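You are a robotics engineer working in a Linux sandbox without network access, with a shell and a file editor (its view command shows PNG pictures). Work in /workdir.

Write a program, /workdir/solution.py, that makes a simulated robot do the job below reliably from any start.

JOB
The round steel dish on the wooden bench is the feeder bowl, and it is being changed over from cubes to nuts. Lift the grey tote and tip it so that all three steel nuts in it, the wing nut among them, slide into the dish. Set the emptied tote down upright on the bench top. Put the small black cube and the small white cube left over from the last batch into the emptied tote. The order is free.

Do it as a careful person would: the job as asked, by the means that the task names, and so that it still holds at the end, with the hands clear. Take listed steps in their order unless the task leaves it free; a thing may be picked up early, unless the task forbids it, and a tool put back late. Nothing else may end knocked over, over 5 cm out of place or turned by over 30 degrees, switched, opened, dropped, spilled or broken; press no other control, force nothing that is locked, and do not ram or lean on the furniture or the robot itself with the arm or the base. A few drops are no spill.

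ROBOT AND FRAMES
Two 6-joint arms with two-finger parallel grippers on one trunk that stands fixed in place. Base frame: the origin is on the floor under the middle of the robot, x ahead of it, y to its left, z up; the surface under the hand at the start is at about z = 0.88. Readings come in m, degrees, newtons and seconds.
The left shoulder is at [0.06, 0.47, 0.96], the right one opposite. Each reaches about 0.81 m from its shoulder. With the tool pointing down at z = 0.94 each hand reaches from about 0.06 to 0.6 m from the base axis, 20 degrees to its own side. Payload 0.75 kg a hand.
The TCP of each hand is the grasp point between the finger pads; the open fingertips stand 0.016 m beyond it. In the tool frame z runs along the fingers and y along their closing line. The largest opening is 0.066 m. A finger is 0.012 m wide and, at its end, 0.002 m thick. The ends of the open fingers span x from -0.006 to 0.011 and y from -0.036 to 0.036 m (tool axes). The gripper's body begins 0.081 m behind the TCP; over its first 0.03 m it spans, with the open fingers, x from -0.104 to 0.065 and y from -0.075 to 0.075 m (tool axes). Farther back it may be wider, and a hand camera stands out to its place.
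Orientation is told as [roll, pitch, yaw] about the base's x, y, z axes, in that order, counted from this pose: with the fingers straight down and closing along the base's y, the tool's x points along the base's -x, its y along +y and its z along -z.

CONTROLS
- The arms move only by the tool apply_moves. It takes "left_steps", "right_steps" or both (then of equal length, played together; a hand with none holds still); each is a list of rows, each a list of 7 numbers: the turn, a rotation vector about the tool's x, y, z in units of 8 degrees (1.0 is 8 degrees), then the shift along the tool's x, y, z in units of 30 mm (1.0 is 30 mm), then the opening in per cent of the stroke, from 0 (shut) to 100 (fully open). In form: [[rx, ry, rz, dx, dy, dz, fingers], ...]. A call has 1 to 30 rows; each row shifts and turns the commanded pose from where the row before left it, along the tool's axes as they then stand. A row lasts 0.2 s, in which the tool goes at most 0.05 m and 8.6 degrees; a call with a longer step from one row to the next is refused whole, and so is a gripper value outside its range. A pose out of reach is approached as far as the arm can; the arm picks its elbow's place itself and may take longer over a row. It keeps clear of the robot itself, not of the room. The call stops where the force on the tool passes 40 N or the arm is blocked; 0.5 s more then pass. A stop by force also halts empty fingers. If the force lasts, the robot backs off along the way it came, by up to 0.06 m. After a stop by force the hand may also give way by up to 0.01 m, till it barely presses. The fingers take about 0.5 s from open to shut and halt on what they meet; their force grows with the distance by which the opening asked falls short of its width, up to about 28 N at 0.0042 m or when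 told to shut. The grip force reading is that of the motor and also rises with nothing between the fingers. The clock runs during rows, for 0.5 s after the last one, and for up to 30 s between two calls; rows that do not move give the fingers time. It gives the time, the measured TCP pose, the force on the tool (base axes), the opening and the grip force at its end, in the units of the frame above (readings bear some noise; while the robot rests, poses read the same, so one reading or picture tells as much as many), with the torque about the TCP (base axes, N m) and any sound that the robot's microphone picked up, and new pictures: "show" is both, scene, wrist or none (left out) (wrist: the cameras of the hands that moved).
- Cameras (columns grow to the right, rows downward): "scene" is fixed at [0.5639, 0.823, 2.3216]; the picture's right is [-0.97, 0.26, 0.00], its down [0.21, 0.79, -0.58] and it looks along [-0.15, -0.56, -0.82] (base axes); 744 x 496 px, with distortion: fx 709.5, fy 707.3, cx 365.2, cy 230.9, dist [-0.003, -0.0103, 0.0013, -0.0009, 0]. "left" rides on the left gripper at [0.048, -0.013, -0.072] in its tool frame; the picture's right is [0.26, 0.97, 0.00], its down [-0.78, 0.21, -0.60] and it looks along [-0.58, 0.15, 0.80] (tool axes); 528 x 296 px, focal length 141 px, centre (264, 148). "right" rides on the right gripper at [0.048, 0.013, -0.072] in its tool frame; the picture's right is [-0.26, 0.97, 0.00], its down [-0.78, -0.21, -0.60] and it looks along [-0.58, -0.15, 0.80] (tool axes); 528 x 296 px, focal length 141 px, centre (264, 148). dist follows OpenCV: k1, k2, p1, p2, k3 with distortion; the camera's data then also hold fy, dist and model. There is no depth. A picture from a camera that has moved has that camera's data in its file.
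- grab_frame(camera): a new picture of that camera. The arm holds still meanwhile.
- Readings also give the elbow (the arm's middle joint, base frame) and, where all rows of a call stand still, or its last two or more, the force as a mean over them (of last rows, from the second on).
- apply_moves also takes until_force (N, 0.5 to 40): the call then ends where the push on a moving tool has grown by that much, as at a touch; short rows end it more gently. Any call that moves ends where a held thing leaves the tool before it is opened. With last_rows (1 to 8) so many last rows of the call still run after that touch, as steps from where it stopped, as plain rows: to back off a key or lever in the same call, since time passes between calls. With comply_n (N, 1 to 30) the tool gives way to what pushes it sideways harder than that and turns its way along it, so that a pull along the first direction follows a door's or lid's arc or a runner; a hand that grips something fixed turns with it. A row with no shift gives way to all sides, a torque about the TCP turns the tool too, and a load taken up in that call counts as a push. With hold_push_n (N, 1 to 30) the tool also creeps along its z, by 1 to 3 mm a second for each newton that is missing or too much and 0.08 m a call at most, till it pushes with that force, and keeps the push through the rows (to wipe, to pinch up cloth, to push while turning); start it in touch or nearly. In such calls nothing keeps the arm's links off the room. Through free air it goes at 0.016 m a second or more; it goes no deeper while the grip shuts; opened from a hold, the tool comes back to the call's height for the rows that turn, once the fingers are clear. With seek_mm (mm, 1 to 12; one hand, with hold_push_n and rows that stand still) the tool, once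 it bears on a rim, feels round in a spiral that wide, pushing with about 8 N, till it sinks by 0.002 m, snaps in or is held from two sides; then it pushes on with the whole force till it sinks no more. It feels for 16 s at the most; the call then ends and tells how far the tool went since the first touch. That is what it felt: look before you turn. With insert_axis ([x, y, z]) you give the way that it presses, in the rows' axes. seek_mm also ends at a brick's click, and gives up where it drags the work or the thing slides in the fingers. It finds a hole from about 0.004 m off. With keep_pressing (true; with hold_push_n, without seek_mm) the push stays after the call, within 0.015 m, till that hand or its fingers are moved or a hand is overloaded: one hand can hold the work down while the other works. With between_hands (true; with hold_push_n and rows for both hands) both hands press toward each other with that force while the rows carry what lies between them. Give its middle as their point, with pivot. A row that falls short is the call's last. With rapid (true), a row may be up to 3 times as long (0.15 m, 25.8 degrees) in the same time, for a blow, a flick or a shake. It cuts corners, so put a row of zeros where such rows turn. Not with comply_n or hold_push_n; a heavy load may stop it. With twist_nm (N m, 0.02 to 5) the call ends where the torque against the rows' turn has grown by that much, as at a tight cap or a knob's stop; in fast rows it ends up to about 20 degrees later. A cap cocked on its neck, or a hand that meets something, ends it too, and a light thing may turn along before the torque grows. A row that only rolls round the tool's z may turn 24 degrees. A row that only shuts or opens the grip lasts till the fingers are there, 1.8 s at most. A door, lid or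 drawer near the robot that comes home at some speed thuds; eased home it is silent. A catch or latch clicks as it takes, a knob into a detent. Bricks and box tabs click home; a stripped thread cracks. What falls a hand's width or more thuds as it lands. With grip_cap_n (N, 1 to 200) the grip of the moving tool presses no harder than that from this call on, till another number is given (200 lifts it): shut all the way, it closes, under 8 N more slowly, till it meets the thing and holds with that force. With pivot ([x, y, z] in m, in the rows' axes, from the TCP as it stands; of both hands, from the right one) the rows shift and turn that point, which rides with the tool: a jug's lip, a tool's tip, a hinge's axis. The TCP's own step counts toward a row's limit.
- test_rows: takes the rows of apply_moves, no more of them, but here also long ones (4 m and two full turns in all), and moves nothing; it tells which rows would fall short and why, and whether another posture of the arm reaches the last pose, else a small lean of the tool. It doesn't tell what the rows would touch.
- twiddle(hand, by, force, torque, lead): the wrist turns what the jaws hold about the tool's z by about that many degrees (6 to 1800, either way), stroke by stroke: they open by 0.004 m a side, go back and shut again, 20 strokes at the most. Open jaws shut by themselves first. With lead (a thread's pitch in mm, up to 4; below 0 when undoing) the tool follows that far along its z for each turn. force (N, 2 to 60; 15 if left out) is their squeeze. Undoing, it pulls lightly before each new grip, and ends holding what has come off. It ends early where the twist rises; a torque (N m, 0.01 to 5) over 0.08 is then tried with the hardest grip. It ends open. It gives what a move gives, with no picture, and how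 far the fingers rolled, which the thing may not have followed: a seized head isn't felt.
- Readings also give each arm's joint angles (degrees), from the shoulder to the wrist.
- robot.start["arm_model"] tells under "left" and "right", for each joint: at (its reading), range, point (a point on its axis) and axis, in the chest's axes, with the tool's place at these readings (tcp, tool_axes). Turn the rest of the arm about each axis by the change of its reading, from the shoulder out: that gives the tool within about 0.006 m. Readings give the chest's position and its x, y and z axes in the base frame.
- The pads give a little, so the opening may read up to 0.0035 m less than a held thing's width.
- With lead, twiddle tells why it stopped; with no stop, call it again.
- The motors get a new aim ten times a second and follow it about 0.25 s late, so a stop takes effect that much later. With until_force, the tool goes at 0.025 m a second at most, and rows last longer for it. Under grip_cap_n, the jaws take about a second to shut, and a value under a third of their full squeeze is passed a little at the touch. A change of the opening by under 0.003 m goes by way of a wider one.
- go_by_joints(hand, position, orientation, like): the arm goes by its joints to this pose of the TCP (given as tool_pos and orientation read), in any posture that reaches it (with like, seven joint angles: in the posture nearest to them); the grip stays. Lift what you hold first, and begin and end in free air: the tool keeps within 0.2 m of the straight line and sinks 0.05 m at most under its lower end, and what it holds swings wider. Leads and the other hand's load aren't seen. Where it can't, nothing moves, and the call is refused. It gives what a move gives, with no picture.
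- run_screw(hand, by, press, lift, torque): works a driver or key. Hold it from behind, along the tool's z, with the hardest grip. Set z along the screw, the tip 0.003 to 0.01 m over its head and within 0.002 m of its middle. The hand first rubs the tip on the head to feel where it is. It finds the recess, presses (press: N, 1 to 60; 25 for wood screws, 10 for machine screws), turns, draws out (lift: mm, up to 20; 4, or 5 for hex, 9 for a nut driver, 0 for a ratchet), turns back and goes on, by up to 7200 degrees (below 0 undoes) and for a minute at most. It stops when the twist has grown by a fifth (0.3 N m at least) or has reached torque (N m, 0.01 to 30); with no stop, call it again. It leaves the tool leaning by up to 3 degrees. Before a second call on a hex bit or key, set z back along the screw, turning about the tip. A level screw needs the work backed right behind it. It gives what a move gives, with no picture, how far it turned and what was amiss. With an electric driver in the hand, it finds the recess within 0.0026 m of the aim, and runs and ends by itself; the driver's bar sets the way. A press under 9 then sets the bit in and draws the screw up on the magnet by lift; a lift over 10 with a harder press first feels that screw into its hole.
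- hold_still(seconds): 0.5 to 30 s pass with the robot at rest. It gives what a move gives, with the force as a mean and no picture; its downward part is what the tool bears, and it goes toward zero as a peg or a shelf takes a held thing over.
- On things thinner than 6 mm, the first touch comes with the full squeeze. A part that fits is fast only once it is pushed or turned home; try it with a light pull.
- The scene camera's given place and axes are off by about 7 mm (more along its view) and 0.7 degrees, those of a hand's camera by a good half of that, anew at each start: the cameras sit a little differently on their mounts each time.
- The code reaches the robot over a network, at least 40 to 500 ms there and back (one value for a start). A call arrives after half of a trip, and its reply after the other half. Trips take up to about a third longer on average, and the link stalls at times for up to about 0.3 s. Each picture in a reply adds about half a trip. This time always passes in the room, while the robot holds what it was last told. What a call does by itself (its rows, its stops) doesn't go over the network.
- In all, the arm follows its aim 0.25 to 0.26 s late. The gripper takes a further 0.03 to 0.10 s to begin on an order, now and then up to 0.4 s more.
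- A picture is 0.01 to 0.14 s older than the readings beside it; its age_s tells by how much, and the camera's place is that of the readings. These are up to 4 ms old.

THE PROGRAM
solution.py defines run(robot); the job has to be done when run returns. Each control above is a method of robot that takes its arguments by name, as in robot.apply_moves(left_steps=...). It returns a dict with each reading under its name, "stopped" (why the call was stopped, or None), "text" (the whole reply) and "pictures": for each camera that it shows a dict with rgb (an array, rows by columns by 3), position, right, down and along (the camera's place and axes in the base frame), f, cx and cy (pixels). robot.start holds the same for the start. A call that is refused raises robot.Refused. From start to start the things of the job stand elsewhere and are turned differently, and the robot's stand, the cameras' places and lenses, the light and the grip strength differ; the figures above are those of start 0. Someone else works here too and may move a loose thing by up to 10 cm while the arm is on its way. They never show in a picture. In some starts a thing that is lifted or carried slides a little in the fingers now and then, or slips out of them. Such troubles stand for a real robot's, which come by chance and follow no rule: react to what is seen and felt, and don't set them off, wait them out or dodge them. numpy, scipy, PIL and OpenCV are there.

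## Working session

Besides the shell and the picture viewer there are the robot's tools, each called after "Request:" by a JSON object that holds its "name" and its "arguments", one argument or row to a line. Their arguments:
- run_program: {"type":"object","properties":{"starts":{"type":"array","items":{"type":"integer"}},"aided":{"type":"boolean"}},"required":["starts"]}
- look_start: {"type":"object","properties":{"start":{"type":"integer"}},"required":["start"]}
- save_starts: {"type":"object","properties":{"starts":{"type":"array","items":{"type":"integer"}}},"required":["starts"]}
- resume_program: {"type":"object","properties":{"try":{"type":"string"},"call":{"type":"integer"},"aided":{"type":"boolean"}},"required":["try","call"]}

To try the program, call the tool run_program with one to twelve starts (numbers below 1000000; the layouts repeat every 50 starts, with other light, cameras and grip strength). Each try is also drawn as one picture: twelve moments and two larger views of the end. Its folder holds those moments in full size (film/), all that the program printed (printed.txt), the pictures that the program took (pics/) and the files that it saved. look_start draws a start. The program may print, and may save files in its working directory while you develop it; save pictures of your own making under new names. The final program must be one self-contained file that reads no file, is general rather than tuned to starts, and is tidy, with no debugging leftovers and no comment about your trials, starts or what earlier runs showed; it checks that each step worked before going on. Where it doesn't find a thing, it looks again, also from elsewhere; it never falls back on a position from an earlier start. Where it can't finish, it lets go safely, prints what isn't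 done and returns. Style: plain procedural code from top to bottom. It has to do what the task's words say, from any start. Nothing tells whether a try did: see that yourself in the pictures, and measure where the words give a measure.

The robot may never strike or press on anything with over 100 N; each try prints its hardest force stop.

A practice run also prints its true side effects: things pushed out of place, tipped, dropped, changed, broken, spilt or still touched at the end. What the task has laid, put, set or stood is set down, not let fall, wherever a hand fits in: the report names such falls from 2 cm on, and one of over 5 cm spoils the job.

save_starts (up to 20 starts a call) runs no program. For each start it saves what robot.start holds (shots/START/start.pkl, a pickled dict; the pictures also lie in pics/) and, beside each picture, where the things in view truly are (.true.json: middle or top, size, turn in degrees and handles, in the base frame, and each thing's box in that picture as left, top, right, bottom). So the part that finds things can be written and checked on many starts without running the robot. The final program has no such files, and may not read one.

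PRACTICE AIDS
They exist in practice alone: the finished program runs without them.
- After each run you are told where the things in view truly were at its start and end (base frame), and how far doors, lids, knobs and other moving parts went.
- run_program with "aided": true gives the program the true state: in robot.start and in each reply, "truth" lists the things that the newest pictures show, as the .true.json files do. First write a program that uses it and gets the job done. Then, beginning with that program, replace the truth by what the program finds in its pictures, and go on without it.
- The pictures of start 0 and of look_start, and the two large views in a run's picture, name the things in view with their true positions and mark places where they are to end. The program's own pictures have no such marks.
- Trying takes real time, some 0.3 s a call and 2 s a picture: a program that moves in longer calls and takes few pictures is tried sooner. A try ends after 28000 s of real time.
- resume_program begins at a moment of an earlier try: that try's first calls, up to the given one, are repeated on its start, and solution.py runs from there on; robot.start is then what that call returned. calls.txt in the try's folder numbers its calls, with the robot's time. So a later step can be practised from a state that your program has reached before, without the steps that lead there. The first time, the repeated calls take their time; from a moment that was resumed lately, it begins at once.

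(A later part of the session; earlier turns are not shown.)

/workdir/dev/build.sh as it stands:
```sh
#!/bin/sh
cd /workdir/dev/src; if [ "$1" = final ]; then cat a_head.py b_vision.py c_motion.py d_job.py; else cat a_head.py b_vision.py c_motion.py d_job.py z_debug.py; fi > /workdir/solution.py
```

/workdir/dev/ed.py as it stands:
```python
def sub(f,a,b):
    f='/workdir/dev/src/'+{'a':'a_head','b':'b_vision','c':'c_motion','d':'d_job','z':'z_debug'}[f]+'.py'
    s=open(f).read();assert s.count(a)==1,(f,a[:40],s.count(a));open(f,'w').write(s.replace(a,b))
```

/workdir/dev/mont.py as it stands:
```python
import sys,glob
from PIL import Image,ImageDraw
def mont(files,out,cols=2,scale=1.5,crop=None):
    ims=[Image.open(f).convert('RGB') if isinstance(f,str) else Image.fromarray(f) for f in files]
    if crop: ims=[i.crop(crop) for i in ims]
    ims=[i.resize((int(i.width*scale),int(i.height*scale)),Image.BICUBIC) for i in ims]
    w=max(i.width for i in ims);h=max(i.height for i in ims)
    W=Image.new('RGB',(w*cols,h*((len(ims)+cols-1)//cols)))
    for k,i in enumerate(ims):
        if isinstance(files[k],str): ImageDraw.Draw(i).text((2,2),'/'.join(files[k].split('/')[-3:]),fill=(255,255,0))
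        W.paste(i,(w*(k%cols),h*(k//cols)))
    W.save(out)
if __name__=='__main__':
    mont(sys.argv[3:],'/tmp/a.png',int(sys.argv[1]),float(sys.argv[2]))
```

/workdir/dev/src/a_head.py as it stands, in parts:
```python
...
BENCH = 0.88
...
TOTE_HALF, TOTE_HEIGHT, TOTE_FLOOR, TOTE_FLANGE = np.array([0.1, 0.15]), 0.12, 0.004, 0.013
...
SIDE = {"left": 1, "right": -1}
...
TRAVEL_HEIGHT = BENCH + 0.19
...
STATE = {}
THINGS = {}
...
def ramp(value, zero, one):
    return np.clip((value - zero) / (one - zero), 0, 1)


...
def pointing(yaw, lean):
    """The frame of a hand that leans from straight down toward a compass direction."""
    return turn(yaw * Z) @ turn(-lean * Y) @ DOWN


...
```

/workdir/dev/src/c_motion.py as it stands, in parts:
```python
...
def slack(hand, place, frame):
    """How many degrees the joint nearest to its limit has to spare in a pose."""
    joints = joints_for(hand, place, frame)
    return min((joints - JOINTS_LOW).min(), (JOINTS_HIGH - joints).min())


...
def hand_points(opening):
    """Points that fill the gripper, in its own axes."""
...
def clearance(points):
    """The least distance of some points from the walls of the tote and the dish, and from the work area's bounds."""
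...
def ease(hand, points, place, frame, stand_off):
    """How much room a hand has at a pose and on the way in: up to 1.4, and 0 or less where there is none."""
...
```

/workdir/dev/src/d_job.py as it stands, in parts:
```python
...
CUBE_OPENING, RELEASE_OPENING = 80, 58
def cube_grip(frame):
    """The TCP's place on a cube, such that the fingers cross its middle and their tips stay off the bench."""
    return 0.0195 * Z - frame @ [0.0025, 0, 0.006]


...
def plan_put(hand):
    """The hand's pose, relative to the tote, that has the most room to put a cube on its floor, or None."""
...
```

Request:
{"name": "run_program", "arguments": {
  "starts": [1102,1103,1105,1106,1108,1109,1110,1113,1114,1117,1118,1119]
}}

```text
start 1102: the program ran to its end; ended at 229 s after 164 calls; force stops 0; side effects: none; picture: runs/022_start1102/film.png
truly, at the start (base frame, m): grey tote middle [0.42, 0.0, 0.94], turned -90.0 degrees; steel parts dish middle [0.521, -0.295, 0.902], turned 135.0 degrees; nut middle [0.42, 0.0, 0.888], turned -90.0 degrees; wing nut middle [0.45, -0.025, 0.894], turned -90.0 degrees; nut middle [0.42, -0.05, 0.888], turned -90.0 degrees; side bench top top [0.538, -0.12, 0.88], turned -90.0 degrees; cube middle [0.246, -0.187, 0.892], turned -174.0 degrees; cube middle [0.429, 0.191, 0.892], turned 105.0 degrees; pen middle [0.318, 0.744, 0.961], turned -93.0 degrees; pen middle [0.318, 0.786, 0.961], turned -88.0 degrees; cube middle [0.226, 0.746, 0.897], turned -89.0 degrees; spray bottle trigger middle [0.682, 0.352, 1.105], turned to -0.0 degrees (shut 0.0, open 20.0); worn pen middle [0.318, 0.828, 0.961], turned -96.0 degrees; microfibre cloth middle [0.433, -0.463, 0.883], its own corners [[0.286, -0.33,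 0.883], [0.297, -0.59, 0.883], [0.563, -0.586, 0.883], [0.551, -0.331, 0.884]], 100% lying open; lid middle [0.7, -0.32, 1.09], turned -90.0 degrees; cube middle [0.226, 0.788, 0.897], turned -91.0 degrees
truly, at the end (base frame, m): grey tote middle [0.422, -0.016, 0.94], turned -91.0 degrees; steel parts dish middle [0.521, -0.295, 0.902], turned 135.0 degrees; nut middle [0.487, -0.254, 0.898], turned 35.0 degrees; wing nut middle [0.473, -0.296, 0.901], turned -102.0 degrees; nut middle [0.524, -0.307, 0.9], turned -180.0 degrees; side bench top top [0.538, -0.12, 0.88], turned -90.0 degrees; cube middle [0.416, 0.033, 0.896], turned -90.0 degrees; cube middle [0.423, -0.064, 0.896], turned 91.0 degrees
truly, parts that move: spray bottle trigger turns from 0 (shut) to 20 (open) degrees: -0 at the start, -0 to -0 on the way, -0 at the end; second socket switch turns from -7 (shut) to 7 (open) degrees: 7 at the start, 7 to 7 on the way, 7 at the end; right side bench drawer slides from 0 (shut) to 385 (open) mm: 0 at the start, 0 to 0 on the way, 0 at the end; left side bench drawer slides from 0 (shut) to 385 (open) mm: 0 at the start, 0 to 0 on the way, 0 at the end
Done: tote emptied and set down
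Done: nuts seen in the dish and none beside it
Done: black cube put into the tote
Done: white cube put into the tote
Done: hands clear

start 1103: the program ran to its end; ended at 262 s after 181 calls; force stops 0; side effects: none; picture: runs/022_start1103/film.png
truly, at the start (base frame, m): grey tote middle [0.47, 0.05, 0.94], turned -90.0 degrees; steel parts dish middle [0.602, -0.247, 0.903], turned -80.0 degrees; nut middle [0.47, 0.05, 0.888], turned -90.0 degrees; wing nut middle [0.5, 0.025, 0.894], turned -90.0 degrees; nut middle [0.47, 0.0, 0.888], turned -90.0 degrees; side bench top top [0.588, -0.07, 0.88], turned -90.0 degrees; cube middle [0.334, -0.146, 0.892], turned 156.0 degrees; cube middle [0.511, 0.256, 0.892], turned -134.0 degrees; pen middle [0.368, 0.794, 0.961], turned -93.0 degrees; pen middle [0.368, 0.836, 0.961], turned -88.0 degrees; cube middle [0.276, 0.796, 0.897], turned -89.0 degrees; spray bottle trigger middle [0.732, 0.402, 1.105], turned to -0.0 degrees (shut 0.0, open 20.0)
truly, at the end (base frame, m): grey tote middle [0.412, 0.048, 0.94], turned -92.0 degrees; steel parts dish middle [0.602, -0.247, 0.902], turned -80.0 degrees; nut middle [0.628, -0.282, 0.901], turned 63.0 degrees; wing nut middle [0.559, -0.274, 0.906], turned -14.0 degrees; nut middle [0.616, -0.268, 0.904], turned -48.0 degrees; side bench top top [0.588, -0.07, 0.88], turned -90.0 degrees; cube middle [0.409, 0.089, 0.896], turned -180.0 degrees; cube middle [0.407, 0.042, 0.896], turned -180.0 degrees
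truly, parts that move: spray bottle trigger turns from 0 (shut) to 20 (open) degrees: -0 at the start, -0 to -0 on the way, -0 at the end; second socket switch turns from -7 (shut) to 7 (open) degrees: 7 at the start, 7 to 7 on the way, 7 at the end; socket switch turns from -7 (shut) to 7 (open) degrees: -7 at the start, -7 to -7 on the way, -7 at the end; desk lamp switch slides from 0 (shut) to 2 (open) mm: -0 at the start, -0 to -0 on the way, -0 at the end; right side bench drawer slides from 0 (shut) to 385 (open) mm: 0 at the start, 0 to 0 on the way, 0 at the end
Setback: the tote had to be moved first.
Done: tote emptied and set down
Done: nuts seen in the dish and none beside it
Done: black cube put into the tote
Done: white cube put into the tote
Done: hands clear

start 1105: the program ran to its end; ended at 245 s after 162 calls; force stops 0; side effects: none; picture: runs/022_start1105/film.png
truly, at the start (base frame, m): grey tote middle [0.42, 0.0, 0.94], turned -90.0 degrees; steel parts dish middle [0.557, -0.284, 0.901], turned 78.0 degrees; nut middle [0.42, 0.0, 0.888], turned -90.0 degrees; wing nut middle [0.45, -0.025, 0.894], turned -90.0 degrees; nut middle [0.42, -0.05, 0.888], turned -90.0 degrees; side bench top top [0.538, -0.12, 0.88], turned -90.0 degrees; cube middle [0.342, -0.282, 0.892], turned 20.0 degrees; cube middle [0.382, 0.274, 0.892], turned -96.0 degrees; pen middle [0.318, 0.744, 0.961], turned -93.0 degrees; pen middle [0.318, 0.786, 0.961], turned -88.0 degrees; cube middle [0.226, 0.746, 0.897], turned -89.0 degrees; spray bottle trigger middle [0.682, 0.352, 1.105], turned to -0.0 degrees (shut 0.0, open 20.0); worn pen middle [0.318, 0.828, 0.961], turned -96.0 degrees; cube middle [0.226, 0.788, 0.897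], turned -91.0 degrees; cube pallet middle [0.205, 0.788, 0.886], turned -90.0 degrees
truly, at the end (base frame, m): grey tote middle [0.419, 0.009, 0.94], turned -91.0 degrees; steel parts dish middle [0.557, -0.284, 0.901], turned 78.0 degrees; nut middle [0.545, -0.333, 0.898], turned 54.0 degrees; wing nut middle [0.515, -0.281, 0.899], turned 135.0 degrees; nut middle [0.562, -0.265, 0.902], turned 176.0 degrees; side bench top top [0.538, -0.12, 0.88], turned -90.0 degrees; cube middle [0.415, 0.052, 0.896], turned 2.0 degrees; cube middle [0.423, -0.04, 0.896], turned -89.0 degrees
truly, parts that move: spray bottle trigger turns from 0 (shut) to 20 (open) degrees: -0 at the start, -0 to -0 on the way, -0 at the end; second socket switch turns from -7 (shut) to 7 (open) degrees: 7 at the start, 7 to 7 on the way, 7 at the end; socket switch turns from -7 (shut) to 7 (open) degrees: -7 at the start, -7 to -7 on the way, -7 at the end; desk lamp switch slides from 0 (shut) to 2 (open) mm: -0 at the start, -0 to -0 on the way, -0 at the end
Done: tote emptied and set down
Done: nuts seen in the dish and none beside it
Done: black cube put into the tote
Done: white cube put into the tote
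Done: hands clear

start 1106: the program ran to its end; ended at 363 s after 226 calls; force stops 0; side effects: none; picture: runs/022_start1106/film.png
truly, at the start (base frame, m): grey tote middle [0.42, 0.0, 0.94], turned -90.0 degrees; steel parts dish middle [0.549, -0.3, 0.903], turned -148.0 degrees; nut middle [0.42, 0.0, 0.888], turned -90.0 degrees; wing nut middle [0.45, -0.025, 0.894], turned -90.0 degrees; nut middle [0.42, -0.05, 0.888], turned -90.0 degrees; side bench top top [0.538, -0.12, 0.88], turned -90.0 degrees; cube middle [0.262, -0.243, 0.892], turned 148.0 degrees; cube middle [0.505, 0.198, 0.892], turned 43.0 degrees; pen middle [0.318, 0.744, 0.961], turned -93.0 degrees; pen middle [0.318, 0.786, 0.961], turned -88.0 degrees; cube middle [0.226, 0.746, 0.897], turned -89.0 degrees; spray bottle trigger middle [0.682, 0.352, 1.105], turned to -0.0 degrees (shut 0.0, open 20.0); worn pen middle [0.318, 0.828, 0.961], turned -96.0 degrees; cube middle [0.226, 0.788, 0.897], turned -91.0 degrees; microfibre cloth middle [0.433, -0.463, 0.883], its own corners [[0.286, -0.33, 0.883], [0.297, -0.59, 0.883], [0.563, -0.586, 0.883], [0.552, -0.327, 0.881]], 100% lying open; lid middle [0.7, -0.32, 1.09], turned -90.0 degrees
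truly, at the end (base frame, m): grey tote middle [0.407, -0.018, 0.94], turned -89.0 degrees; steel parts dish middle [0.549, -0.3, 0.903], turned -148.0 degrees; nut middle [0.537, -0.302, 0.9], turned -167.0 degrees; wing nut middle [0.505, -0.321, 0.904], turned -81.0 degrees; nut middle [0.54, -0.272, 0.899], turned -128.0 degrees; side bench top top [0.538, -0.12, 0.88], turned -90.0 degrees; cube middle [0.403, -0.027, 0.896], turned -180.0 degrees; cube middle [0.505, 0.198, 0.892], turned 43.0 degrees
truly, parts that move: spray bottle trigger turns from 0 (shut) to 20 (open) degrees: -0 at the start, -0 to -0 on the way, -0 at the end; second socket switch turns from -7 (shut) to 7 (open) degrees: 7 at the start, 7 to 7 on the way, 7 at the end; socket switch turns from -7 (shut) to 7 (open) degrees: -7 at the start, -7 to -7 on the way, -7 at the end
Setback: the tote had to be moved first.
Setback: the tote had to be moved first.
Setback: the tote had to be moved first.
Setback: the tote had to be moved first.
Setback: the tote had to be moved first.
Setback: the tote had to be moved first.
Setback: the tote had to be moved first.
Done: tote emptied and set down
Done: nuts seen in the dish and none beside it
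Done: black cube put into the tote
NOT DONE: white cube put into the tote
Done: hands clear

start 1108: the program ran to its end; ended at 234 s after 167 calls; force stops 0; side effects: none; picture: runs/022_start1108/film.png
truly, at the start (base frame, m): grey tote middle [0.42, 0.0, 0.94], turned -90.0 degrees; steel parts dish middle [0.548, -0.297, 0.903], turned 117.0 degrees; nut middle [0.42, 0.0, 0.888], turned -90.0 degrees; wing nut middle [0.45, -0.025, 0.894], turned -90.0 degrees; nut middle [0.42, -0.05, 0.888], turned -90.0 degrees; side bench top top [0.538, -0.12, 0.88], turned -90.0 degrees; cube middle [0.258, -0.203, 0.892], turned -74.0 degrees; cube middle [0.454, 0.18, 0.892], turned -23.0 degrees; pen middle [0.318, 0.744, 0.961], turned -93.0 degrees; pen middle [0.318, 0.786, 0.961], turned -88.0 degrees; cube middle [0.226, 0.746, 0.897], turned -89.0 degrees; spray bottle trigger middle [0.682, 0.352, 1.105], turned to -0.0 degrees (shut 0.0, open 20.0); worn pen middle [0.318, 0.828, 0.961], turned -96.0 degrees; microfibre cloth middle [0.433, -0.463, 0.883], its own corners [[0.286, -0.33, 0.883], [0.297, -0.59, 0.883], [0.563, -0.586, 0.883], [0.552, -0.327, 0.881]], 100% lying open; cube middle [0.226, 0.788, 0.897], turned -91.0 degrees; lid middle [0.7, -0.32, 1.09], turned -90.0 degrees
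truly, at the end (base frame, m): grey tote middle [0.416, -0.016, 0.94], turned -91.0 degrees; steel parts dish middle [0.548, -0.297, 0.903], turned 117.0 degrees; nut middle [0.496, -0.304, 0.904], turned 150.0 degrees; wing nut middle [0.515, -0.333, 0.903], turned 143.0 degrees; nut middle [0.59, -0.305, 0.904], turned 164.0 degrees; cube middle [0.424, 0.027, 0.896], turned -93.0 degrees; cube middle [0.412, -0.065, 0.896], turned 0.0 degrees
truly, parts that move: spray bottle trigger turns from 0 (shut) to 20 (open) degrees: -0 at the start, -0 to -0 on the way, -0 at the end; right side bench drawer slides from 0 (shut) to 385 (open) mm: 0 at the start, 0 to 0 on the way, 0 at the end; second socket switch turns from -7 (shut) to 7 (open) degrees: 7 at the start, 7 to 7 on the way, 7 at the end; socket switch turns from -7 (shut) to 7 (open) degrees: -7 at the start, -7 to -7 on the way, -7 at the end
Done: tote emptied and set down
Done: nuts seen in the dish and none beside it
Done: black cube put into the tote
Done: white cube put into the tote
Done: hands clear

start 1109: the program ran to its end; ended at 254 s after 164 calls; force stops 0; side effects: none; picture: runs/022_start1109/film.png
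truly, at the start (base frame, m): grey tote middle [0.47, -0.05, 0.94], turned -90.0 degrees; steel parts dish middle [0.519, -0.308, 0.901], turned -86.0 degrees; nut middle [0.47, -0.05, 0.888], turned -90.0 degrees; wing nut middle [0.5, -0.075, 0.894], turned -90.0 degrees; nut middle [0.47, -0.1, 0.888], turned -90.0 degrees; side bench top top [0.588, -0.17, 0.88], turned -90.0 degrees; cube middle [0.368, -0.321, 0.892], turned 52.0 degrees; cube middle [0.444, 0.164, 0.892], turned -6.0 degrees; pen middle [0.368, 0.694, 0.961], turned -93.0 degrees; pen middle [0.368, 0.736, 0.961], turned -88.0 degrees; cube middle [0.276, 0.696, 0.897], turned -89.0 degrees; worn pen middle [0.368, 0.778, 0.961], turned -96.0 degrees; cube middle [0.276, 0.738, 0.897], turned -91.0 degrees; cube pallet middle [0.255, 0.738, 0.886], turned -90.0 degrees; loop wand middle [0.168, 0.757, 0.89], turned 90.0 degrees; pen rack middle [0.368, 0.778, 0.914], turned -90.0 degrees
truly, at the end (base frame, m): grey tote middle [0.411, -0.052, 0.94], turned -91.0 degrees; steel parts dish middle [0.519, -0.308, 0.901], turned -85.0 degrees; nut middle [0.503, -0.358, 0.902], turned -67.0 degrees; wing nut middle [0.474, -0.323, 0.901], turned 87.0 degrees; nut middle [0.552, -0.334, 0.902], turned -50.0 degrees; side bench top top [0.588, -0.17, 0.88], turned -90.0 degrees; cube middle [0.409, -0.038, 0.896], turned 89.0 degrees; cube middle [0.411, -0.098, 0.896], turned -2.0 degrees
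truly, parts that move: left side bench drawer slides from 0 (shut) to 385 (open) mm: 0 at the start, 0 to 0 on the way, 0 at the end; right side bench drawer slides from 0 (shut) to 385 (open) mm: 0 at the start, 0 to 0 on the way, 0 at the end; spray bottle trigger turns from 0 (shut) to 20 (open) degrees: -0 at the start, -0 to -0 on the way, -0 at the end; socket switch turns from -7 (shut) to 7 (open) degrees: -7 at the start, -7 to -7 on the way, -7 at the end; second socket switch turns from -7 (shut) to 7 (open) degrees: 7 at the start, 7 to 7 on the way, 7 at the end
Setback: the white cube is not to be seen in the tote.
Done: tote emptied and set down
Done: nuts seen in the dish and none beside it
Done: black cube put into the tote
Done: white cube put into the tote
Done: hands clear

start 1110: the program ran to its end; ended at 316 s after 191 calls; force stops 0; side effects: none; picture: runs/022_start1110/film.png
truly, at the start (base frame, m): grey tote middle [0.42, -0.05, 0.94], turned -90.0 degrees; steel parts dish middle [0.537, -0.341, 0.902], turned -63.0 degrees; nut middle [0.42, -0.05, 0.888], turned -90.0 degrees; wing nut middle [0.45, -0.075, 0.894], turned -90.0 degrees; nut middle [0.42, -0.1, 0.888], turned -90.0 degrees; side bench top top [0.538, -0.17, 0.88], turned -90.0 degrees; cube middle [0.349, -0.343, 0.892], turned -60.0 degrees; cube middle [0.412, 0.216, 0.892], turned 54.0 degrees; pen middle [0.318, 0.694, 0.961], turned -93.0 degrees; pen middle [0.318, 0.736, 0.961], turned -88.0 degrees; cube middle [0.226, 0.696, 0.897], turned -89.0 degrees; worn pen middle [0.318, 0.778, 0.961], turned -96.0 degrees; cube middle [0.226, 0.738, 0.897], turned -91.0 degrees; pen rack middle [0.318, 0.778, 0.914], turned -90.0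 degrees; pen middle [0.318, 0.82, 0.961], turned -86.0 degrees; cube pallet middle [0.205, 0.738, 0.886], turned -90.0 degrees
truly, at the end (base frame, m): grey tote middle [0.398, -0.017, 0.94], turned -91.0 degrees; steel parts dish middle [0.537, -0.341, 0.902], turned -63.0 degrees; nut middle [0.533, -0.297, 0.898], turned -4.0 degrees; wing nut middle [0.517, -0.358, 0.905], turned 178.0 degrees; nut middle [0.555, -0.338, 0.903], turned -23.0 degrees; side bench top top [0.538, -0.17, 0.88], turned -90.0 degrees; cube middle [0.401, 0.036, 0.896], turned 90.0 degrees; cube middle [0.399, -0.068, 0.896], turned 3.0 degrees
truly, parts that move: second socket switch turns from -7 (shut) to 7 (open) degrees: 7 at the start, 7 to 7 on the way, 7 at the end; spray bottle trigger turns from 0 (shut) to 20 (open) degrees: -0 at the start, -0 to -0 on the way, -0 at the end; socket switch turns from -7 (shut) to 7 (open) degrees: -7 at the start, -7 to -7 on the way, -7 at the end
Setback: the tote slipped.
Done: tote emptied and set down
Done: nuts seen in the dish and none beside it
Done: black cube put into the tote
Done: white cube put into the tote
Done: hands clear

start 1113: the program ran to its end; ended at 248 s after 161 calls; force stops 0; side effects: none; picture: runs/022_start1113/film.png
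truly, at the start (base frame, m): grey tote middle [0.47, 0.0, 0.94], turned -90.0 degrees; steel parts dish middle [0.535, -0.278, 0.901], turned -49.0 degrees; nut middle [0.47, 0.0, 0.888], turned -90.0 degrees; wing nut middle [0.5, -0.025, 0.894], turned -90.0 degrees; nut middle [0.47, -0.05, 0.888], turned -90.0 degrees; cube middle [0.293, -0.213, 0.892], turned 162.0 degrees; cube middle [0.456, 0.184, 0.892], turned 47.0 degrees; pen middle [0.368, 0.744, 0.961], turned -93.0 degrees; pen middle [0.368, 0.786, 0.961], turned -88.0 degrees; cube middle [0.276, 0.746, 0.897], turned -89.0 degrees; worn pen middle [0.368, 0.828, 0.961], turned -96.0 degrees; cube middle [0.276, 0.788, 0.897], turned -91.0 degrees; cube pallet middle [0.255, 0.788, 0.886], turned -90.0 degrees; loop wand middle [0.168, 0.807, 0.89], turned 90.0 degrees; microfibre cloth middle [0.483, -0.463, 0.883], its own corners [[0.336, -0.33, 0.883], [0.347, -0.59, 0.883], [0.613, -0.586, 0.883], [0.602, -0.327, 0.886]], 100% lying open
truly, at the end (base frame, m): grey tote middle [0.436, 0.001, 0.94], turned -91.0 degrees; steel parts dish middle [0.535, -0.278, 0.901], turned -49.0 degrees; nut middle [0.537, -0.273, 0.902], turned -3.0 degrees; wing nut middle [0.513, -0.291, 0.904], turned -142.0 degrees; nut middle [0.56, -0.273, 0.902], turned -7.0 degrees; side bench top top [0.588, -0.12, 0.88], turned -90.0 degrees; cube middle [0.441, 0.039, 0.896], turned -94.0 degrees; cube middle [0.429, -0.045, 0.896], turned -2.0 degrees
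truly, parts that move: left side bench drawer slides from 0 (shut) to 385 (open) mm: 0 at the start, 0 to 0 on the way, 0 at the end; right side bench drawer slides from 0 (shut) to 385 (open) mm: 0 at the start, 0 to 0 on the way, 0 at the end; spray bottle trigger turns from 0 (shut) to 20 (open) degrees: -0 at the start, -0 to -0 on the way, -0 at the end; socket switch turns from -7 (shut) to 7 (open) degrees: -7 at the start, -7 to -7 on the way, -7 at the end; second socket switch turns from -7 (shut) to 7 (open) degrees: 7 at the start, 7 to 7 on the way, 7 at the end
Done: tote emptied and set down
Done: nuts seen in the dish and none beside it
Done: black cube put into the tote
Done: white cube put into the tote
Done: hands clear

start 1114: the program ran to its end; ended at 320 s after 193 calls; force stops 0; side effects: none; picture: runs/022_start1114/film.png
truly, at the start (base frame, m): grey tote middle [0.42, -0.05, 0.94], turned -90.0 degrees; steel parts dish middle [0.538, -0.339, 0.901], turned 28.0 degrees; nut middle [0.42, -0.05, 0.888], turned -90.0 degrees; wing nut middle [0.45, -0.075, 0.894], turned -90.0 degrees; nut middle [0.42, -0.1, 0.888], turned -90.0 degrees; side bench top top [0.538, -0.17, 0.88], turned -90.0 degrees; cube middle [0.292, -0.299, 0.892], turned 177.0 degrees; cube middle [0.471, 0.156, 0.892], turned -127.0 degrees; pen middle [0.318, 0.694, 0.961], turned -93.0 degrees; pen middle [0.318, 0.736, 0.961], turned -88.0 degrees; cube middle [0.226, 0.696, 0.897], turned -89.0 degrees; worn pen middle [0.318, 0.778, 0.961], turned -96.0 degrees; cube middle [0.226, 0.738, 0.897], turned -91.0 degrees; microfibre cloth middle [0.433, -0.513, 0.883], its own corners [[0.286, -0.38, 0.883], [0.297, -0.64, 0.883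], [0.563, -0.636, 0.883], [0.552, -0.384, 0.887]], 100% lying open; pen rack middle [0.318, 0.778, 0.914], turned -90.0 degrees; pen middle [0.318, 0.82, 0.961], turned -86.0 degrees
truly, at the end (base frame, m): grey tote middle [0.393, -0.035, 0.94], turned -91.0 degrees; steel parts dish middle [0.538, -0.339, 0.901], turned 28.0 degrees; nut middle [0.525, -0.355, 0.898], turned 155.0 degrees; wing nut middle [0.503, -0.311, 0.9], turned 49.0 degrees; nut middle [0.541, -0.329, 0.902], turned 10.0 degrees; side bench top top [0.538, -0.17, 0.88], turned -90.0 degrees; cube middle [0.39, 0.006, 0.896], turned -179.0 degrees; cube middle [0.395, -0.083, 0.896], turned -90.0 degrees
truly, parts that move: spray bottle trigger turns from 0 (shut) to 20 (open) degrees: -0 at the start, -0 to -0 on the way, -0 at the end; second socket switch turns from -7 (shut) to 7 (open) degrees: 7 at the start, 7 to 7 on the way, 7 at the end; socket switch turns from -7 (shut) to 7 (open) degrees: -7 at the start, -7 to -7 on the way, -7 at the end; desk lamp switch slides from 0 (shut) to 2 (open) mm: -0 at the start, -0 to -0 on the way, -0 at the end
Setback: the tote slipped.
Done: tote emptied and set down
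Done: nuts seen in the dish and none beside it
Done: black cube put into the tote
Done: white cube put into the tote
Done: hands clear

start 1117: the program ran to its end; ended at 236 s after 157 calls; force stops 0; side effects: none; picture: runs/022_start1117/film.png
truly, at the start (base frame, m): grey tote middle [0.42, -0.05, 0.94], turned -90.0 degrees; steel parts dish middle [0.501, -0.331, 0.901], turned 10.0 degrees; nut middle [0.42, -0.05, 0.888], turned -90.0 degrees; wing nut middle [0.45, -0.075, 0.894], turned -90.0 degrees; nut middle [0.42, -0.1, 0.888], turned -90.0 degrees; side bench top top [0.538, -0.17, 0.88], turned -90.0 degrees; cube middle [0.308, -0.299, 0.892], turned 38.0 degrees; cube middle [0.422, 0.183, 0.892], turned 89.0 degrees; pen middle [0.318, 0.694, 0.961], turned -93.0 degrees; pen middle [0.318, 0.736, 0.961], turned -88.0 degrees; cube middle [0.226, 0.696, 0.897], turned -89.0 degrees; worn pen middle [0.318, 0.778, 0.961], turned -96.0 degrees; cube middle [0.226, 0.738, 0.897], turned -91.0 degrees; pen rack middle [0.318, 0.778, 0.914], turned -90.0 degrees; pen middle [0.318, 0.82, 0.961], turned -86.0 degrees; cube pallet middle [0.205, 0.738, 0.886], turned -90.0 degrees
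truly, at the end (base frame, m): grey tote middle [0.386, -0.037, 0.94], turned -90.0 degrees; steel parts dish middle [0.501, -0.331, 0.901], turned 10.0 degrees; nut middle [0.473, -0.381, 0.903], turned -175.0 degrees; wing nut middle [0.451, -0.335, 0.904], turned 114.0 degrees; nut middle [0.499, -0.309, 0.898], turned 79.0 degrees; side bench top top [0.538, -0.17, 0.88], turned -90.0 degrees; cube middle [0.384, -0.027, 0.896], turned 91.0 degrees; cube middle [0.383, -0.08, 0.896], turned 90.0 degrees
truly, parts that move: left side bench drawer slides from 0 (shut) to 385 (open) mm: 0 at the start, 0 to 0 on the way, 0 at the end; right side bench drawer slides from 0 (shut) to 385 (open) mm: 0 at the start, 0 to 0 on the way, 0 at the end; second socket switch turns from -7 (shut) to 7 (open) degrees: 7 at the start, 7 to 7 on the way, 7 at the end; spray bottle trigger turns from 0 (shut) to 20 (open) degrees: -0 at the start, -0 to -0 on the way, -0 at the end; socket switch turns from -7 (shut) to 7 (open) degrees: -7 at the start, -7 to -7 on the way, -7 at the end
Done: tote emptied and set down
Done: nuts seen in the dish and none beside it
Done: black cube put into the tote
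Done: white cube put into the tote
Done: hands clear

start 1118: the program ran to its end; ended at 225 s after 169 calls; force stops 0; side effects: none; picture: runs/022_start1118/film.png
truly, at the start (base frame, m): grey tote middle [0.42, 0.0, 0.94], turned -90.0 degrees; steel parts dish middle [0.489, -0.291, 0.901], turned -109.0 degrees; nut middle [0.42, 0.0, 0.888], turned -90.0 degrees; wing nut middle [0.45, -0.025, 0.894], turned -90.0 degrees; nut middle [0.42, -0.05, 0.888], turned -90.0 degrees; side bench top top [0.538, -0.12, 0.88], turned -90.0 degrees; cube middle [0.323, -0.218, 0.892], turned -147.0 degrees; cube middle [0.465, 0.198, 0.892], turned -46.0 degrees; pen middle [0.318, 0.744, 0.961], turned -93.0 degrees; pen middle [0.318, 0.786, 0.961], turned -88.0 degrees; spray bottle trigger middle [0.682, 0.352, 1.105], turned to -0.0 degrees (shut 0.0, open 20.0); cube middle [0.226, 0.746, 0.897], turned -89.0 degrees; worn pen middle [0.318, 0.828, 0.961], turned -96.0 degrees; microfibre cloth middle [0.433, -0.463, 0.883], its own corners [[0.286, -0.33, 0.883], [0.297, -0.59, 0.883], [0.563, -0.586, 0.883], [0.552, -0.327, 0.886]], 100% lying open; cube middle [0.226, 0.788, 0.897], turned -91.0 degrees; lid middle [0.7, -0.32, 1.09], turned -90.0 degrees
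truly, at the end (base frame, m): grey tote middle [0.422, -0.008, 0.94], turned -90.0 degrees; steel parts dish middle [0.489, -0.291, 0.901], turned -109.0 degrees; nut middle [0.482, -0.276, 0.898], turned -151.0 degrees; wing nut middle [0.489, -0.332, 0.899], turned 123.0 degrees; nut middle [0.492, -0.3, 0.898], turned 176.0 degrees; cube middle [0.423, 0.03, 0.896], turned 179.0 degrees; cube middle [0.428, -0.047, 0.896], turned -88.0 degrees
truly, parts that move: spray bottle trigger turns from 0 (shut) to 20 (open) degrees: -0 at the start, -0 to -0 on the way, -0 at the end; second socket switch turns from -7 (shut) to 7 (open) degrees: 7 at the start, 7 to 7 on the way, 7 at the end; socket switch turns from -7 (shut) to 7 (open) degrees: -7 at the start, -7 to -7 on the way, -7 at the end
Done: tote emptied and set down
Done: nuts seen in the dish and none beside it
Done: black cube put into the tote
Done: white cube put into the tote
Done: hands clear

start 1119: the program ran to its end; ended at 255 s after 165 calls; force stops 0; side effects: none; picture: runs/022_start1119/film.png
truly, at the start (base frame, m): grey tote middle [0.42, 0.0, 0.94], turned -90.0 degrees; steel parts dish middle [0.472, -0.284, 0.901], turned 150.0 degrees; nut middle [0.42, 0.0, 0.888], turned -90.0 degrees; wing nut middle [0.45, -0.025, 0.894], turned -90.0 degrees; nut middle [0.42, -0.05, 0.888], turned -90.0 degrees; side bench top top [0.538, -0.12, 0.88], turned -90.0 degrees; cube middle [0.301, -0.248, 0.892], turned -132.0 degrees; cube middle [0.496, 0.183, 0.892], turned -90.0 degrees; pen middle [0.318, 0.744, 0.961], turned -93.0 degrees; pen middle [0.318, 0.786, 0.961], turned -88.0 degrees; cube middle [0.226, 0.746, 0.897], turned -89.0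 degrees; spray bottle trigger middle [0.682, 0.352, 1.105], turned to -0.0 degrees (shut 0.0, open 20.0); worn pen middle [0.318, 0.828, 0.961], turned -96.0 degrees; cube middle [0.226, 0.788, 0.897], turned -91.0 degrees; cube pallet middle [0.205, 0.788, 0.886], turned -90.0 degrees; pen rack middle [0.318, 0.828, 0.914], turned -90.0 degrees
truly, at the end (base frame, m): grey tote middle [0.393, -0.006, 0.94], turned -91.0 degrees; steel parts dish middle [0.472, -0.284, 0.901], turned 150.0 degrees; nut middle [0.458, -0.289, 0.898], turned -151.0 degrees; wing nut middle [0.455, -0.312, 0.904], turned -174.0 degrees; nut middle [0.43, -0.285, 0.898], turned 85.0 degrees; side bench top top [0.538, -0.12, 0.88], turned -90.0 degrees; cube middle [0.384, -0.009, 0.896], turned -92.0 degrees; cube middle [0.396, -0.071, 0.896], turned -90.0 degrees
truly, parts that move: spray bottle trigger turns from 0 (shut) to 20 (open) degrees: -0 at the start, -0 to -0 on the way, -0 at the end; socket switch turns from -7 (shut) to 7 (open) degrees: -7 at the start, -7 to -7 on the way, -7 at the end; second socket switch turns from -7 (shut) to 7 (open) degrees: 7 at the start, 7 to 7 on the way, 7 at the end
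Done: tote emptied and set down
Done: nuts seen in the dish and none beside it
Done: black cube put into the tote
Done: white cube put into the tote
Done: hands clear
```

```bash
cd /workdir/dev; python3 sm.py 021; python3 sm.py 022
```

```text
== 021_start1011 glint [0.047] clutter [2083.0] nov [0.018] dish 0.69
== 021_start1015 glint [0.039] clutter [1464.0] nov [0.015] dish 0.51
== 022_start1102 glint [0.095] clutter [1992.0] nov [0.036] dish 0.62
== 022_start1103 glint [0.064] clutter [2045.0] nov [0.022] dish 0.57
== 022_start1105 glint [0.061] clutter [1770.0] nov [0.023] dish 0.52
== 022_start1106 glint [0.063] clutter [2399.0] nov [0.044] dish 0.56
== 022_start1108 glint [0.044] clutter [1867.0] nov [0.021] dish 0.53
== 022_start1109 glint [0.067] clutter [2012.0] nov [0.076] dish 0.58
== 022_start1110 glint [0.042] clutter [2043.0] nov [0.021] dish 0.54
== 022_start1113 glint [0.048] clutter [1879.0] nov [0.044] dish 0.7
== 022_start1114 glint [0.034, 0.04] clutter [2148.0] nov [0.025] dish 0.7
   !!SETBACK in move the tote slipped
   !! 148.8 let_go stopped in row 1 (right hand): the held thing left the tool; the commanded pose is now the measured one
== 022_start1117 glint [0.058] clutter [1432.0] nov [0.018] dish 0.69
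== 022_start1118 glint [0.048] clutter [2067.0] nov [0.018] dish 0.62
== 022_start1119 glint [0.073] clutter [2069.0] nov [0.065] dish 0.59
```

```bash
cd /workdir/dev; grep -n 'pick\|put\|free\|in tote\|shift\|search tote scene' ../runs/022_start1106/out.txt | head -36 | cut -c1-160; echo; grep -n 'pick\|put\|free\|in tote\|shift\|search tote scene' ../runs/022_start1103/out.txt | cut -c1-160; echo; tail -32 ../runs/022_start1109/out.txt | grep -v park | cut -c1-160
```

```text
4:    search tote scene [0.73 0.72 0.72] [ 0.411 -0.006  0.886] [0 0 0]
13:    search tote scene [0.56 0.56 0.26] [ 0.412 -0.008  0.885] [0 0 0]
15:    shift [ 0.009 -0.006  0.   ]
64:    free [-0.021 -0.018  0.   ]
78:    search tote scene [0.73 0.73 0.72] [ 0.402 -0.032  0.886] [0 0 0]
83:    search tote scene [0.73 0.73 0.73] [ 0.402 -0.032  0.886] [0 0 0]
87:    pick right [ 0.     0.342 -0.94 ] True
88:    put (array([ 0.  , -0.01,  0.03]), array([ 0.   ,  0.342, -0.94 ]))
96:    put (array([ 0.  , -0.01,  0.03]), array([ 0.   ,  0.342, -0.94 ]))
106:    in tote black cube [-0.004 -0.011  0.005]
108:    search tote scene [0.75 0.74 0.73] [ 0.402 -0.027  0.891] [0 0 0]
112:    pick left [ 0.604 -0.22  -0.766] True
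113:    put None
119:    free [-0.001 -0.005  0.   ]
122:    search tote scene [0.73 0.73 0.28] [ 0.406 -0.032  0.886] [0 0 0]
130:    pick left [-0.087 -0.492 -0.866] True
131:    put None
137:    free [-0.006 -0.     0.   ]
140:    search tote scene [0.74 0.74 0.27] [ 0.406 -0.031  0.886] [0 0 0]
144:    pick left [ 0.47  -0.171 -0.866] True
145:    put None
151:    free [-0.006 -0.001  0.   ]
154:    search tote scene [0.74 0.74 0.73] [ 0.406 -0.032  0.886] [0 0 0]
162:    pick left [-0.087 -0.492 -0.866] True
163:    put None
169:    free [-0.006 -0.     0.   ]
172:    search tote scene [0.74 0.74 0.73] [ 0.407 -0.029  0.888] [0 0 0]
176:    pick left [ 0.604 -0.22  -0.766] True
177:    put None
183:    free [-0.006 -0.003  0.   ]
186:    search tote scene [0.74 0.74 0.73] [ 0.405 -0.027  0.89 ] [1 0 0]
194:    pick left [-0.112 -0.633 -0.766] True
195:    put None
201:    free [-0.004 -0.005  0.   ]
204:    search tote scene [0.73 0.73 0.73] [ 0.404 -0.032  0.887] [0 0 0]
208:    pick left [ 0.47  -0.171 -0.866] True

4:    search tote scene [0.58 0.58 0.2 ] [0.445 0.055 0.882] [0 0 0]
13:    search tote scene [0.51 0.51 0.51] [0.446 0.052 0.877] [0 0 0]
15:    shift [ 0.023 -0.025  0.   ]
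16:    free [-0.065  0.003  0.   ]
63:    free [-0.065  0.003  0.   ]
77:    search tote scene [0.6  0.6  0.51] [ 0.446 -0.029  0.883] [0 0 1]
82:    search tote scene [0.6 0.6 0.6] [ 0.446 -0.03   0.882] [0 0 1]
86:    pick right [-0.342  0.    -0.94 ] False
87:    put (array([-0.   ,  0.039,  0.03 ]), array([ 0.   ,  0.574, -0.819]))
88:    free [-0.042  0.059  0.   ]
94:    free [-0.042  0.059  0.   ]
97:    search tote scene [0.63 0.63 0.55] [0.412 0.026 0.884] [ 0  0 -1]
108:    pick right [-0.087  0.492 -0.866] True
109:    put (array([-0.   ,  0.039,  0.03 ]), array([ 0.   ,  0.574, -0.819]))
117:    put (array([-0.   ,  0.039,  0.03 ]), array([ 0.   ,  0.574, -0.819]))
127:    in tote black cube [-0.004  0.042  0.002]
129:    search tote scene [0.64 0.64 0.63] [0.412 0.027 0.885] [ 0  0 -1]
133:    pick left [ 0.604 -0.22  -0.766] True
134:    put (array([-0.  , -0.01,  0.03]), array([ 0.   , -0.423, -0.906]))
142:    put (array([-0.  , -0.01,  0.03]), array([ 0.   , -0.423, -0.906]))
152:    in tote white cube [-0.003 -0.011 -0.   ]

    search white cube scene [0.61 0.4  0.39] [0.44  0.156 0.882] [ 0  0 -3]
    pick left [-0.    -0.5   -0.866] True
    put (array([-0.   , -0.039,  0.03 ]), array([ 0.   , -0.574, -0.819]))
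210.1 stow_cube/stow_cube/close_in l [0.44  0.226 1.073] err [-3  3  3] lead [ 3 -3  0] F 17 w 0.053 q [ 20  10  78  28  82 -74]
211.2 stow_cube/stow_cube/close_in l [0.449 0.221 1.025] err [5 0 6] lead [-1 -3 -5] F 8 w 0.053 q [ 20  12  86  29  73 -79]
    search white cube wrist [0.69 0.66] [0.45  0.152 0.886] [-5  0 -5]
213.2 stow_cube/stow_cube/close_in l [0.455 0.192 0.952] err [3 2 6] lead [-3 -2 -2] F 7 w 0.053 q [ 22  18  92  38  61 -90]
    search white cube wrist [0.63 0.61] [0.452 0.158 0.886] [-4  0 -4]
215.1 stow_cube/stow_cube/close_in l [0.449 0.163 0.908] err [-2  0 -1] lead [-1 -1 -1] F 5 w 0.053 q [ 25  23  93  39  55 -90]
218.1 stow_cube/stow_cube l [0.445 0.163 0.934] err [ -3   1 -23] lead [ 2 -3 22] F 9 w 0.024 q [ 26  22  90  37  61 -84]
    put (array([-0.   , -0.039,  0.03 ]), array([ 0.   , -0.574, -0.819]))
221.2 stow_cube/stow_cube/close_in l [0.408 0.055 1.06 ] err [0 3 0] lead [ 0 -3  4] F 22 w 0.024 q [ 44  22  63  17  73 -40]
    search tote wrist [0.55 0.54 0.36] [ 0.41  -0.066  0.891] [-3  0 -2]
223.8 stow_cube/stow_cube/close_in l [ 0.411 -0.004  1.034] err [ 0  4 -3] lead [ 0 -4  7] F 23 w 0.024 q [ 45  30  59  28  66 -53]
226.6 stow_cube/stow_cube/close_in l [ 0.412 -0.096  0.927] err [ 1  0 -1] lead [ 0 -4  8] F 29 w 0.024 q [ 51  50  44  27  58 -50]
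    lowered left [ 1 -6  1]
237.6 stow_cube/stow_cube l [ 0.416 -0.017  1.038] err [  2  -6 -19] lead [-2  6 23] F 29 w 0.0388 q [ 45  34  51  27  70 -51]
240.1 stow_cube/stow_cube/look_into_tote l [0.41  0.046 1.046] err [  1  -5 -14] lead [-1  5 18] F 25 w 0.066 q [ 44  24  61  17  73 -40]
    search tote wrist [0.53 0.53 0.53] [ 0.417 -0.065  0.886] [-3  1 -2]
    search white cube wrist [0.4  0.39 0.22] [ 0.413 -0.159  0.867] [  2   0 -22]
    search white cube wrist [0.4  0.39 0.33] [ 0.413 -0.161  0.866] [  2   0 -22]
    in tote white cube None
    search tote scene [0.71 0.7  0.61] [ 0.408 -0.056  0.898] [-1  0  0]
    search dish scene [0.52 0.5  0.24] [ 0.518 -0.325  0.893] [-1  0  4]
    search black cube scene [0.82 0.4  0.35] [ 0.406 -0.056  0.881] [0 0 0]
    search white cube scene [0.39 0.39 0.37] [ 0.409 -0.121  0.88 ] [ 0  0 -3]
250.6 stow_cube/stow_cube/look_into_tote l [0.403 0.026 1.063] err [-5  1  2] lead [ 5 -1  1] F 27 w 0.066 q [ 48  34  41  10  89 -32]
    search tote wrist [0.61 0.61 0.61] [ 0.408 -0.062  0.888] [-2 -2 -2]
    search white cube wrist [0.48 0.45 0.21] [ 0.407 -0.129  0.876] [  1   2 -10]
    in tote white cube [ 0.002 -0.066 -0.015]
```

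```bash
cd /workdir/dev; cat > u4.py <<'E'
from vt import *
np.set_printoptions(precision=2,linewidth=250)
P=hand_points(RELEASE_OPENING)
for T in ((.402,-.03),):
    THINGS['tote']=np.array([*T,BENCH]),np.eye(3);THINGS['dish']=np.array([.55,-.3,BENCH]),np.eye(3)
    ys=np.arange(-.08,.081,.01);print(ys)
    for hand in SIDE:
        for lean in (10,15,20,25,30,35,40):
            f=pointing(-90*SIDE[hand],lean);o=[]
            for y in ys:
                p=THINGS['tote'][0]+[0,y,TOTE_FLOOR]+cube_grip(f);b=p-.15*f[:,2]
                sp=min(slack(hand,q,f) for q in (p,b,np.maximum(b,[-9,-9,TRAVEL_HEIGHT])))
                room=min(clearance(p+P@f.T),clearance((p+b)/2+P@f.T))
                o.append(f'{sp:3.0f}/{room*1000:2.0f}')
            print(hand[0],lean,' '.join(o))
E
python3 u4.py
```

```text
[-0.08 -0.07 -0.06 -0.05 -0.04 -0.03 -0.02 -0.01 -0.    0.01  0.02  0.03  0.04  0.05  0.06  0.07  0.08]
l 10  -2/ 6  -2/ 8  -2/ 9  -2/11  -2/13  -2/16  -2/24  -2/25  -2/25  -2/25  -2/25  -2/25  -2/16  -2/ 6   1/ 0   7/ 0  12/ 0
l 15  -2/13  -2/16  -2/18  -2/21  -2/23  -2/25  -2/25  -2/25  -2/25  -2/25  -2/25   4/16   9/ 6  14/ 0  18/ 0  21/ 0  24/ 0
l 20  -2/20  -2/23  -2/25  -2/25  -2/25  -2/25  -2/25  -1/25   6/25  11/25  15/18  19/ 8  23/ 0  26/ 0  28/ 0  31/ 0  34/ 0
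l 25  -2/25  -2/25  -2/25  -2/25   2/25   8/25  13/25  17/25  21/20  24/13  27/10  30/ 0  32/ 0  34/ 0  35/ 0  37/ 0  38/ 0
l 30  -2/25   4/25  10/25  15/25  19/25  22/25  25/24  26/16  28/ 8  30/ 1  31/ 1  33/ 0  34/ 0  36/ 0  37/ 0  38/ 0  40/ 0
l 35  10/25  15/25  19/25  21/25  23/25  25/19  27/10  29/ 3  30/ 0  32/ 0  33/ 0  34/ 0  36/ 0  37/ 0  36/ 0  36/ 0  36/ 0
l 40  17/25  19/25  21/25  23/18  25/11  27/ 3  29/ 0  30/ 0  32/ 0  33/ 0  34/ 0  34/ 0  33/ 0  33/ 0  33/ 0  33/ 0  33/ 0
r 10  31/ 0  29/ 0  26/ 0  23/ 6  20/16  16/25  12/25   7/25   1/25  -2/25  -2/24  -2/16  -2/13  -2/11  -2/ 9  -2/ 8  -2/ 6
r 15  37/ 0  36/ 0  35/ 0  32/ 0  30/ 6  27/16  24/25  21/25  18/25  14/25   9/25   4/25  -2/23  -2/21  -2/18  -2/16  -2/13
r 20  41/ 0  41/ 0  41/ 0  40/ 0  38/ 0  36/ 8  34/18  31/25  28/25  26/25  23/25  19/25  15/25  11/25   6/25  -1/23  -2/20
r 25  42/ 0  42/ 0  42/ 0  42/ 0  41/ 0  40/ 0  38/10  37/13  35/20  34/25  32/25  30/25  27/25  24/25  21/25  17/25  13/25
r 30  38/ 0  39/ 0  39/ 0  39/ 0  39/ 0  39/ 0  40/ 1  38/ 1  37/ 8  36/16  34/24  33/25  31/25  30/25  28/25  26/25  25/25
r 35  36/ 0  36/ 0  36/ 0  36/ 0  36/ 0  36/ 0  36/ 0  36/ 0  36/ 0  37/ 3  36/10  34/19  33/25  32/25  30/25  29/25  27/25
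r 40  35/ 0  34/ 0  34/ 0  34/ 0  34/ 0  33/ 0  33/ 0  33/ 0  33/ 0  33/ 0  33/ 0  34/ 3  34/11  33/18  32/25  30/25  29/25
```

```bash
cd /workdir/dev; cat > /tmp/e.py <<'E'
import sys;sys.path.insert(0,'.')
from ed import sub
sub('d','''    options = []
    for y, lean in itertools.product(np.linspace(-0.06, 0.06, 13), (20, 25, 30, 35)):
        facing = pointing(-90 * SIDE[hand], lean)
        place = [0, y, TOTE_FLOOR] + cube_grip(facing)
        if all(np.hypot(other[0], other[1] - y) > 0.05 for other in STATE["stowed"].values()):
            options.append((ease(hand, points, tote + frame @ place, frame @ facing, 0.15), (place, facing)))
''','''    other = next(iter(STATE["stowed"].values()), 0.025 * SIDE[hand] * Y)  # The other cube, or the place kept for it.
    options = []
    for y, lean in itertools.product(np.linspace(-0.08, 0.08, 17), (20, 25, 30, 35)):
        facing = pointing(-90 * SIDE[hand], lean)
        place = [0, y, TOTE_FLOOR] + cube_grip(facing)
        apart = ramp(np.hypot(other[0], other[1] - y), 0.036, 0.06) * ramp(abs(y), 0.2, 0.04)
        options.append((apart * ease(hand, points, tote + frame @ place, frame @ facing, 0.15), (place, facing)))
''')
E
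python3 /tmp/e.py; ./build.sh
cat > u4.py <<'E'
from vt import *
np.set_printoptions(precision=3,linewidth=250)
THINGS['dish']=np.array([.55,-.36,BENCH]),np.eye(3)
for x in (.36,.39,.42,.45):
  o=[]
  for y in (-.09,-.06,-.03,0,.03,.06,.09):
    THINGS['tote']=np.array([x,y,BENCH]),np.eye(3);STATE['stowed']={}
    a=plan_put('right');s='--'
    if a:
        s=f'{a[0][1]*100:.0f}:'
        for e in (-.012,0,.012):
            STATE['stowed']={'b':a[0]+[0,e,0]};b=plan_put('left');s+=f'{b[0][1]*100:.0f},' if b else 'X,'
    o.append(s.ljust(13))
  print(x,*o)
E
python3 u4.py;  grep -B8 -A14 'SETBACK in move' ../runs/022_start1114/out.txt | cut -c1-170
```

```text
0.36 4:-4,-2,-2,   4:-4,-4,-4,   4:-4,-4,-1,   4:-4,-4,-4,   4:-4,-4,-4,   4:-4,-4,-4,   4:-4,-4,-4,  
0.39 4:-3,-3,-1,   4:-4,-4,-2,   4:-4,-4,-4,   4:-4,-4,-4,   4:-4,-4,-4,   4:-4,-4,-4,   3:-5,-4,-4,  
0.42 4:-1,-1,-1,   4:-3,-3,-3,   4:-4,-4,-4,   4:-4,-4,-4,   4:-4,-4,-4,   3:-5,-4,-4,   --           
0.45 4:X,X,X,      4:-1,-1,-1,   4:-3,-3,-3,   4:-4,-4,-4,   3:-5,-4,-4,   --            --           
    search dish scene [0.42 0.22 0.19] [ 0.528 -0.332  0.881] [0 0 0]
    search black cube scene [0.78 0.35 0.25] [ 0.283 -0.292  0.878] [ 0  0 -1]
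    search white cube scene [0.39 0.32 0.29] [ 0.674 -0.377  0.882] [ 0  0 24]
135.1 set_tote_down r [ 0.405 -0.146  1.183] err [-1  2  4] lead [0 0 3] F 32 w 0.0047 q [47 14 48 -9 95 54]
140.7 set_tote_down r [ 0.353 -0.108  1.127] err [ 2  6 -7] lead [-2 -6 21] F 25 w 0.0047 q [55 10 65 -9 86  0]
    free [-0.024  0.011  0.   ]
144.7 set_tote_down r [ 0.304 -0.045  1.051] err [0 0 4] lead [0 0 9] F 10 w 0.0047 q [ 58  10  81   5  65 -37]
    held True [0.509 0.507] [ 7 -5  8] [ 5  8 -1]
!!SETBACK in move the tote slipped
!! 148.8 let_go stopped in row 1 (right hand): the held thing left the tool; the commanded pose is now the measured one
155.5 let_go/park r [ 0.112 -0.205  1.103] err [2 4 3] lead [-2 -4  0] F 12 w 0.066 q [ 79 -16  99   0  97   0]
    search tote scene [0.47 0.3  0.3 ] [ 0.399 -0.025  0.882] [0 0 4]
    search dish scene [0.74 0.24 0.23] [ 0.528 -0.333  0.879] [ 0  0 -2]
    search black cube scene [0.78 0.34 0.23] [ 0.283 -0.291  0.879] [ 0  0 -2]
    search white cube scene [0.39 0.3  0.29] [ 0.676 -0.38   0.881] [ 0  0 22]
160.8 look_into_tote r [ 0.4   -0.089  1.068] err [-4 -3  8] lead [ 4  3 -4] F 22 w 0.066 q [ 44  24  54   9  90 -40]
    search tote wrist [0.66 0.66 0.65] [ 0.405 -0.04   0.88 ] [ 0 -1  7]
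    glint 0.033805057
163.7 take_tote/take_tote/close_in r [ 0.322 -0.129  1.089] err [ 4  2 -1] lead [-4 -2  5] F 18 w 0.066 q [ 44   3  83  18  79 -51]
    search tote wrist [0.65 0.65 0.59] [ 0.405 -0.036  0.88 ] [ 0 -1  6]
167.3 take_tote/take_tote/close_in r [ 0.316 -0.089  1.045] err [-1  0 -2] lead [ 0  1 -5] F 7 w 0.066 q [ 48   7  86  18  69 -52]
    search tote wrist [0.64 0.64 0.55] [ 0.407 -0.033  0.879] [ 0 -1  6]
171.2 take_tote/take_tote/close_in r [ 0.315 -0.048  0.957] err [0 0 0] lead [-1  0 -9] F 6 w 0.066 q [ 52  16  91  19  54 -53]
```

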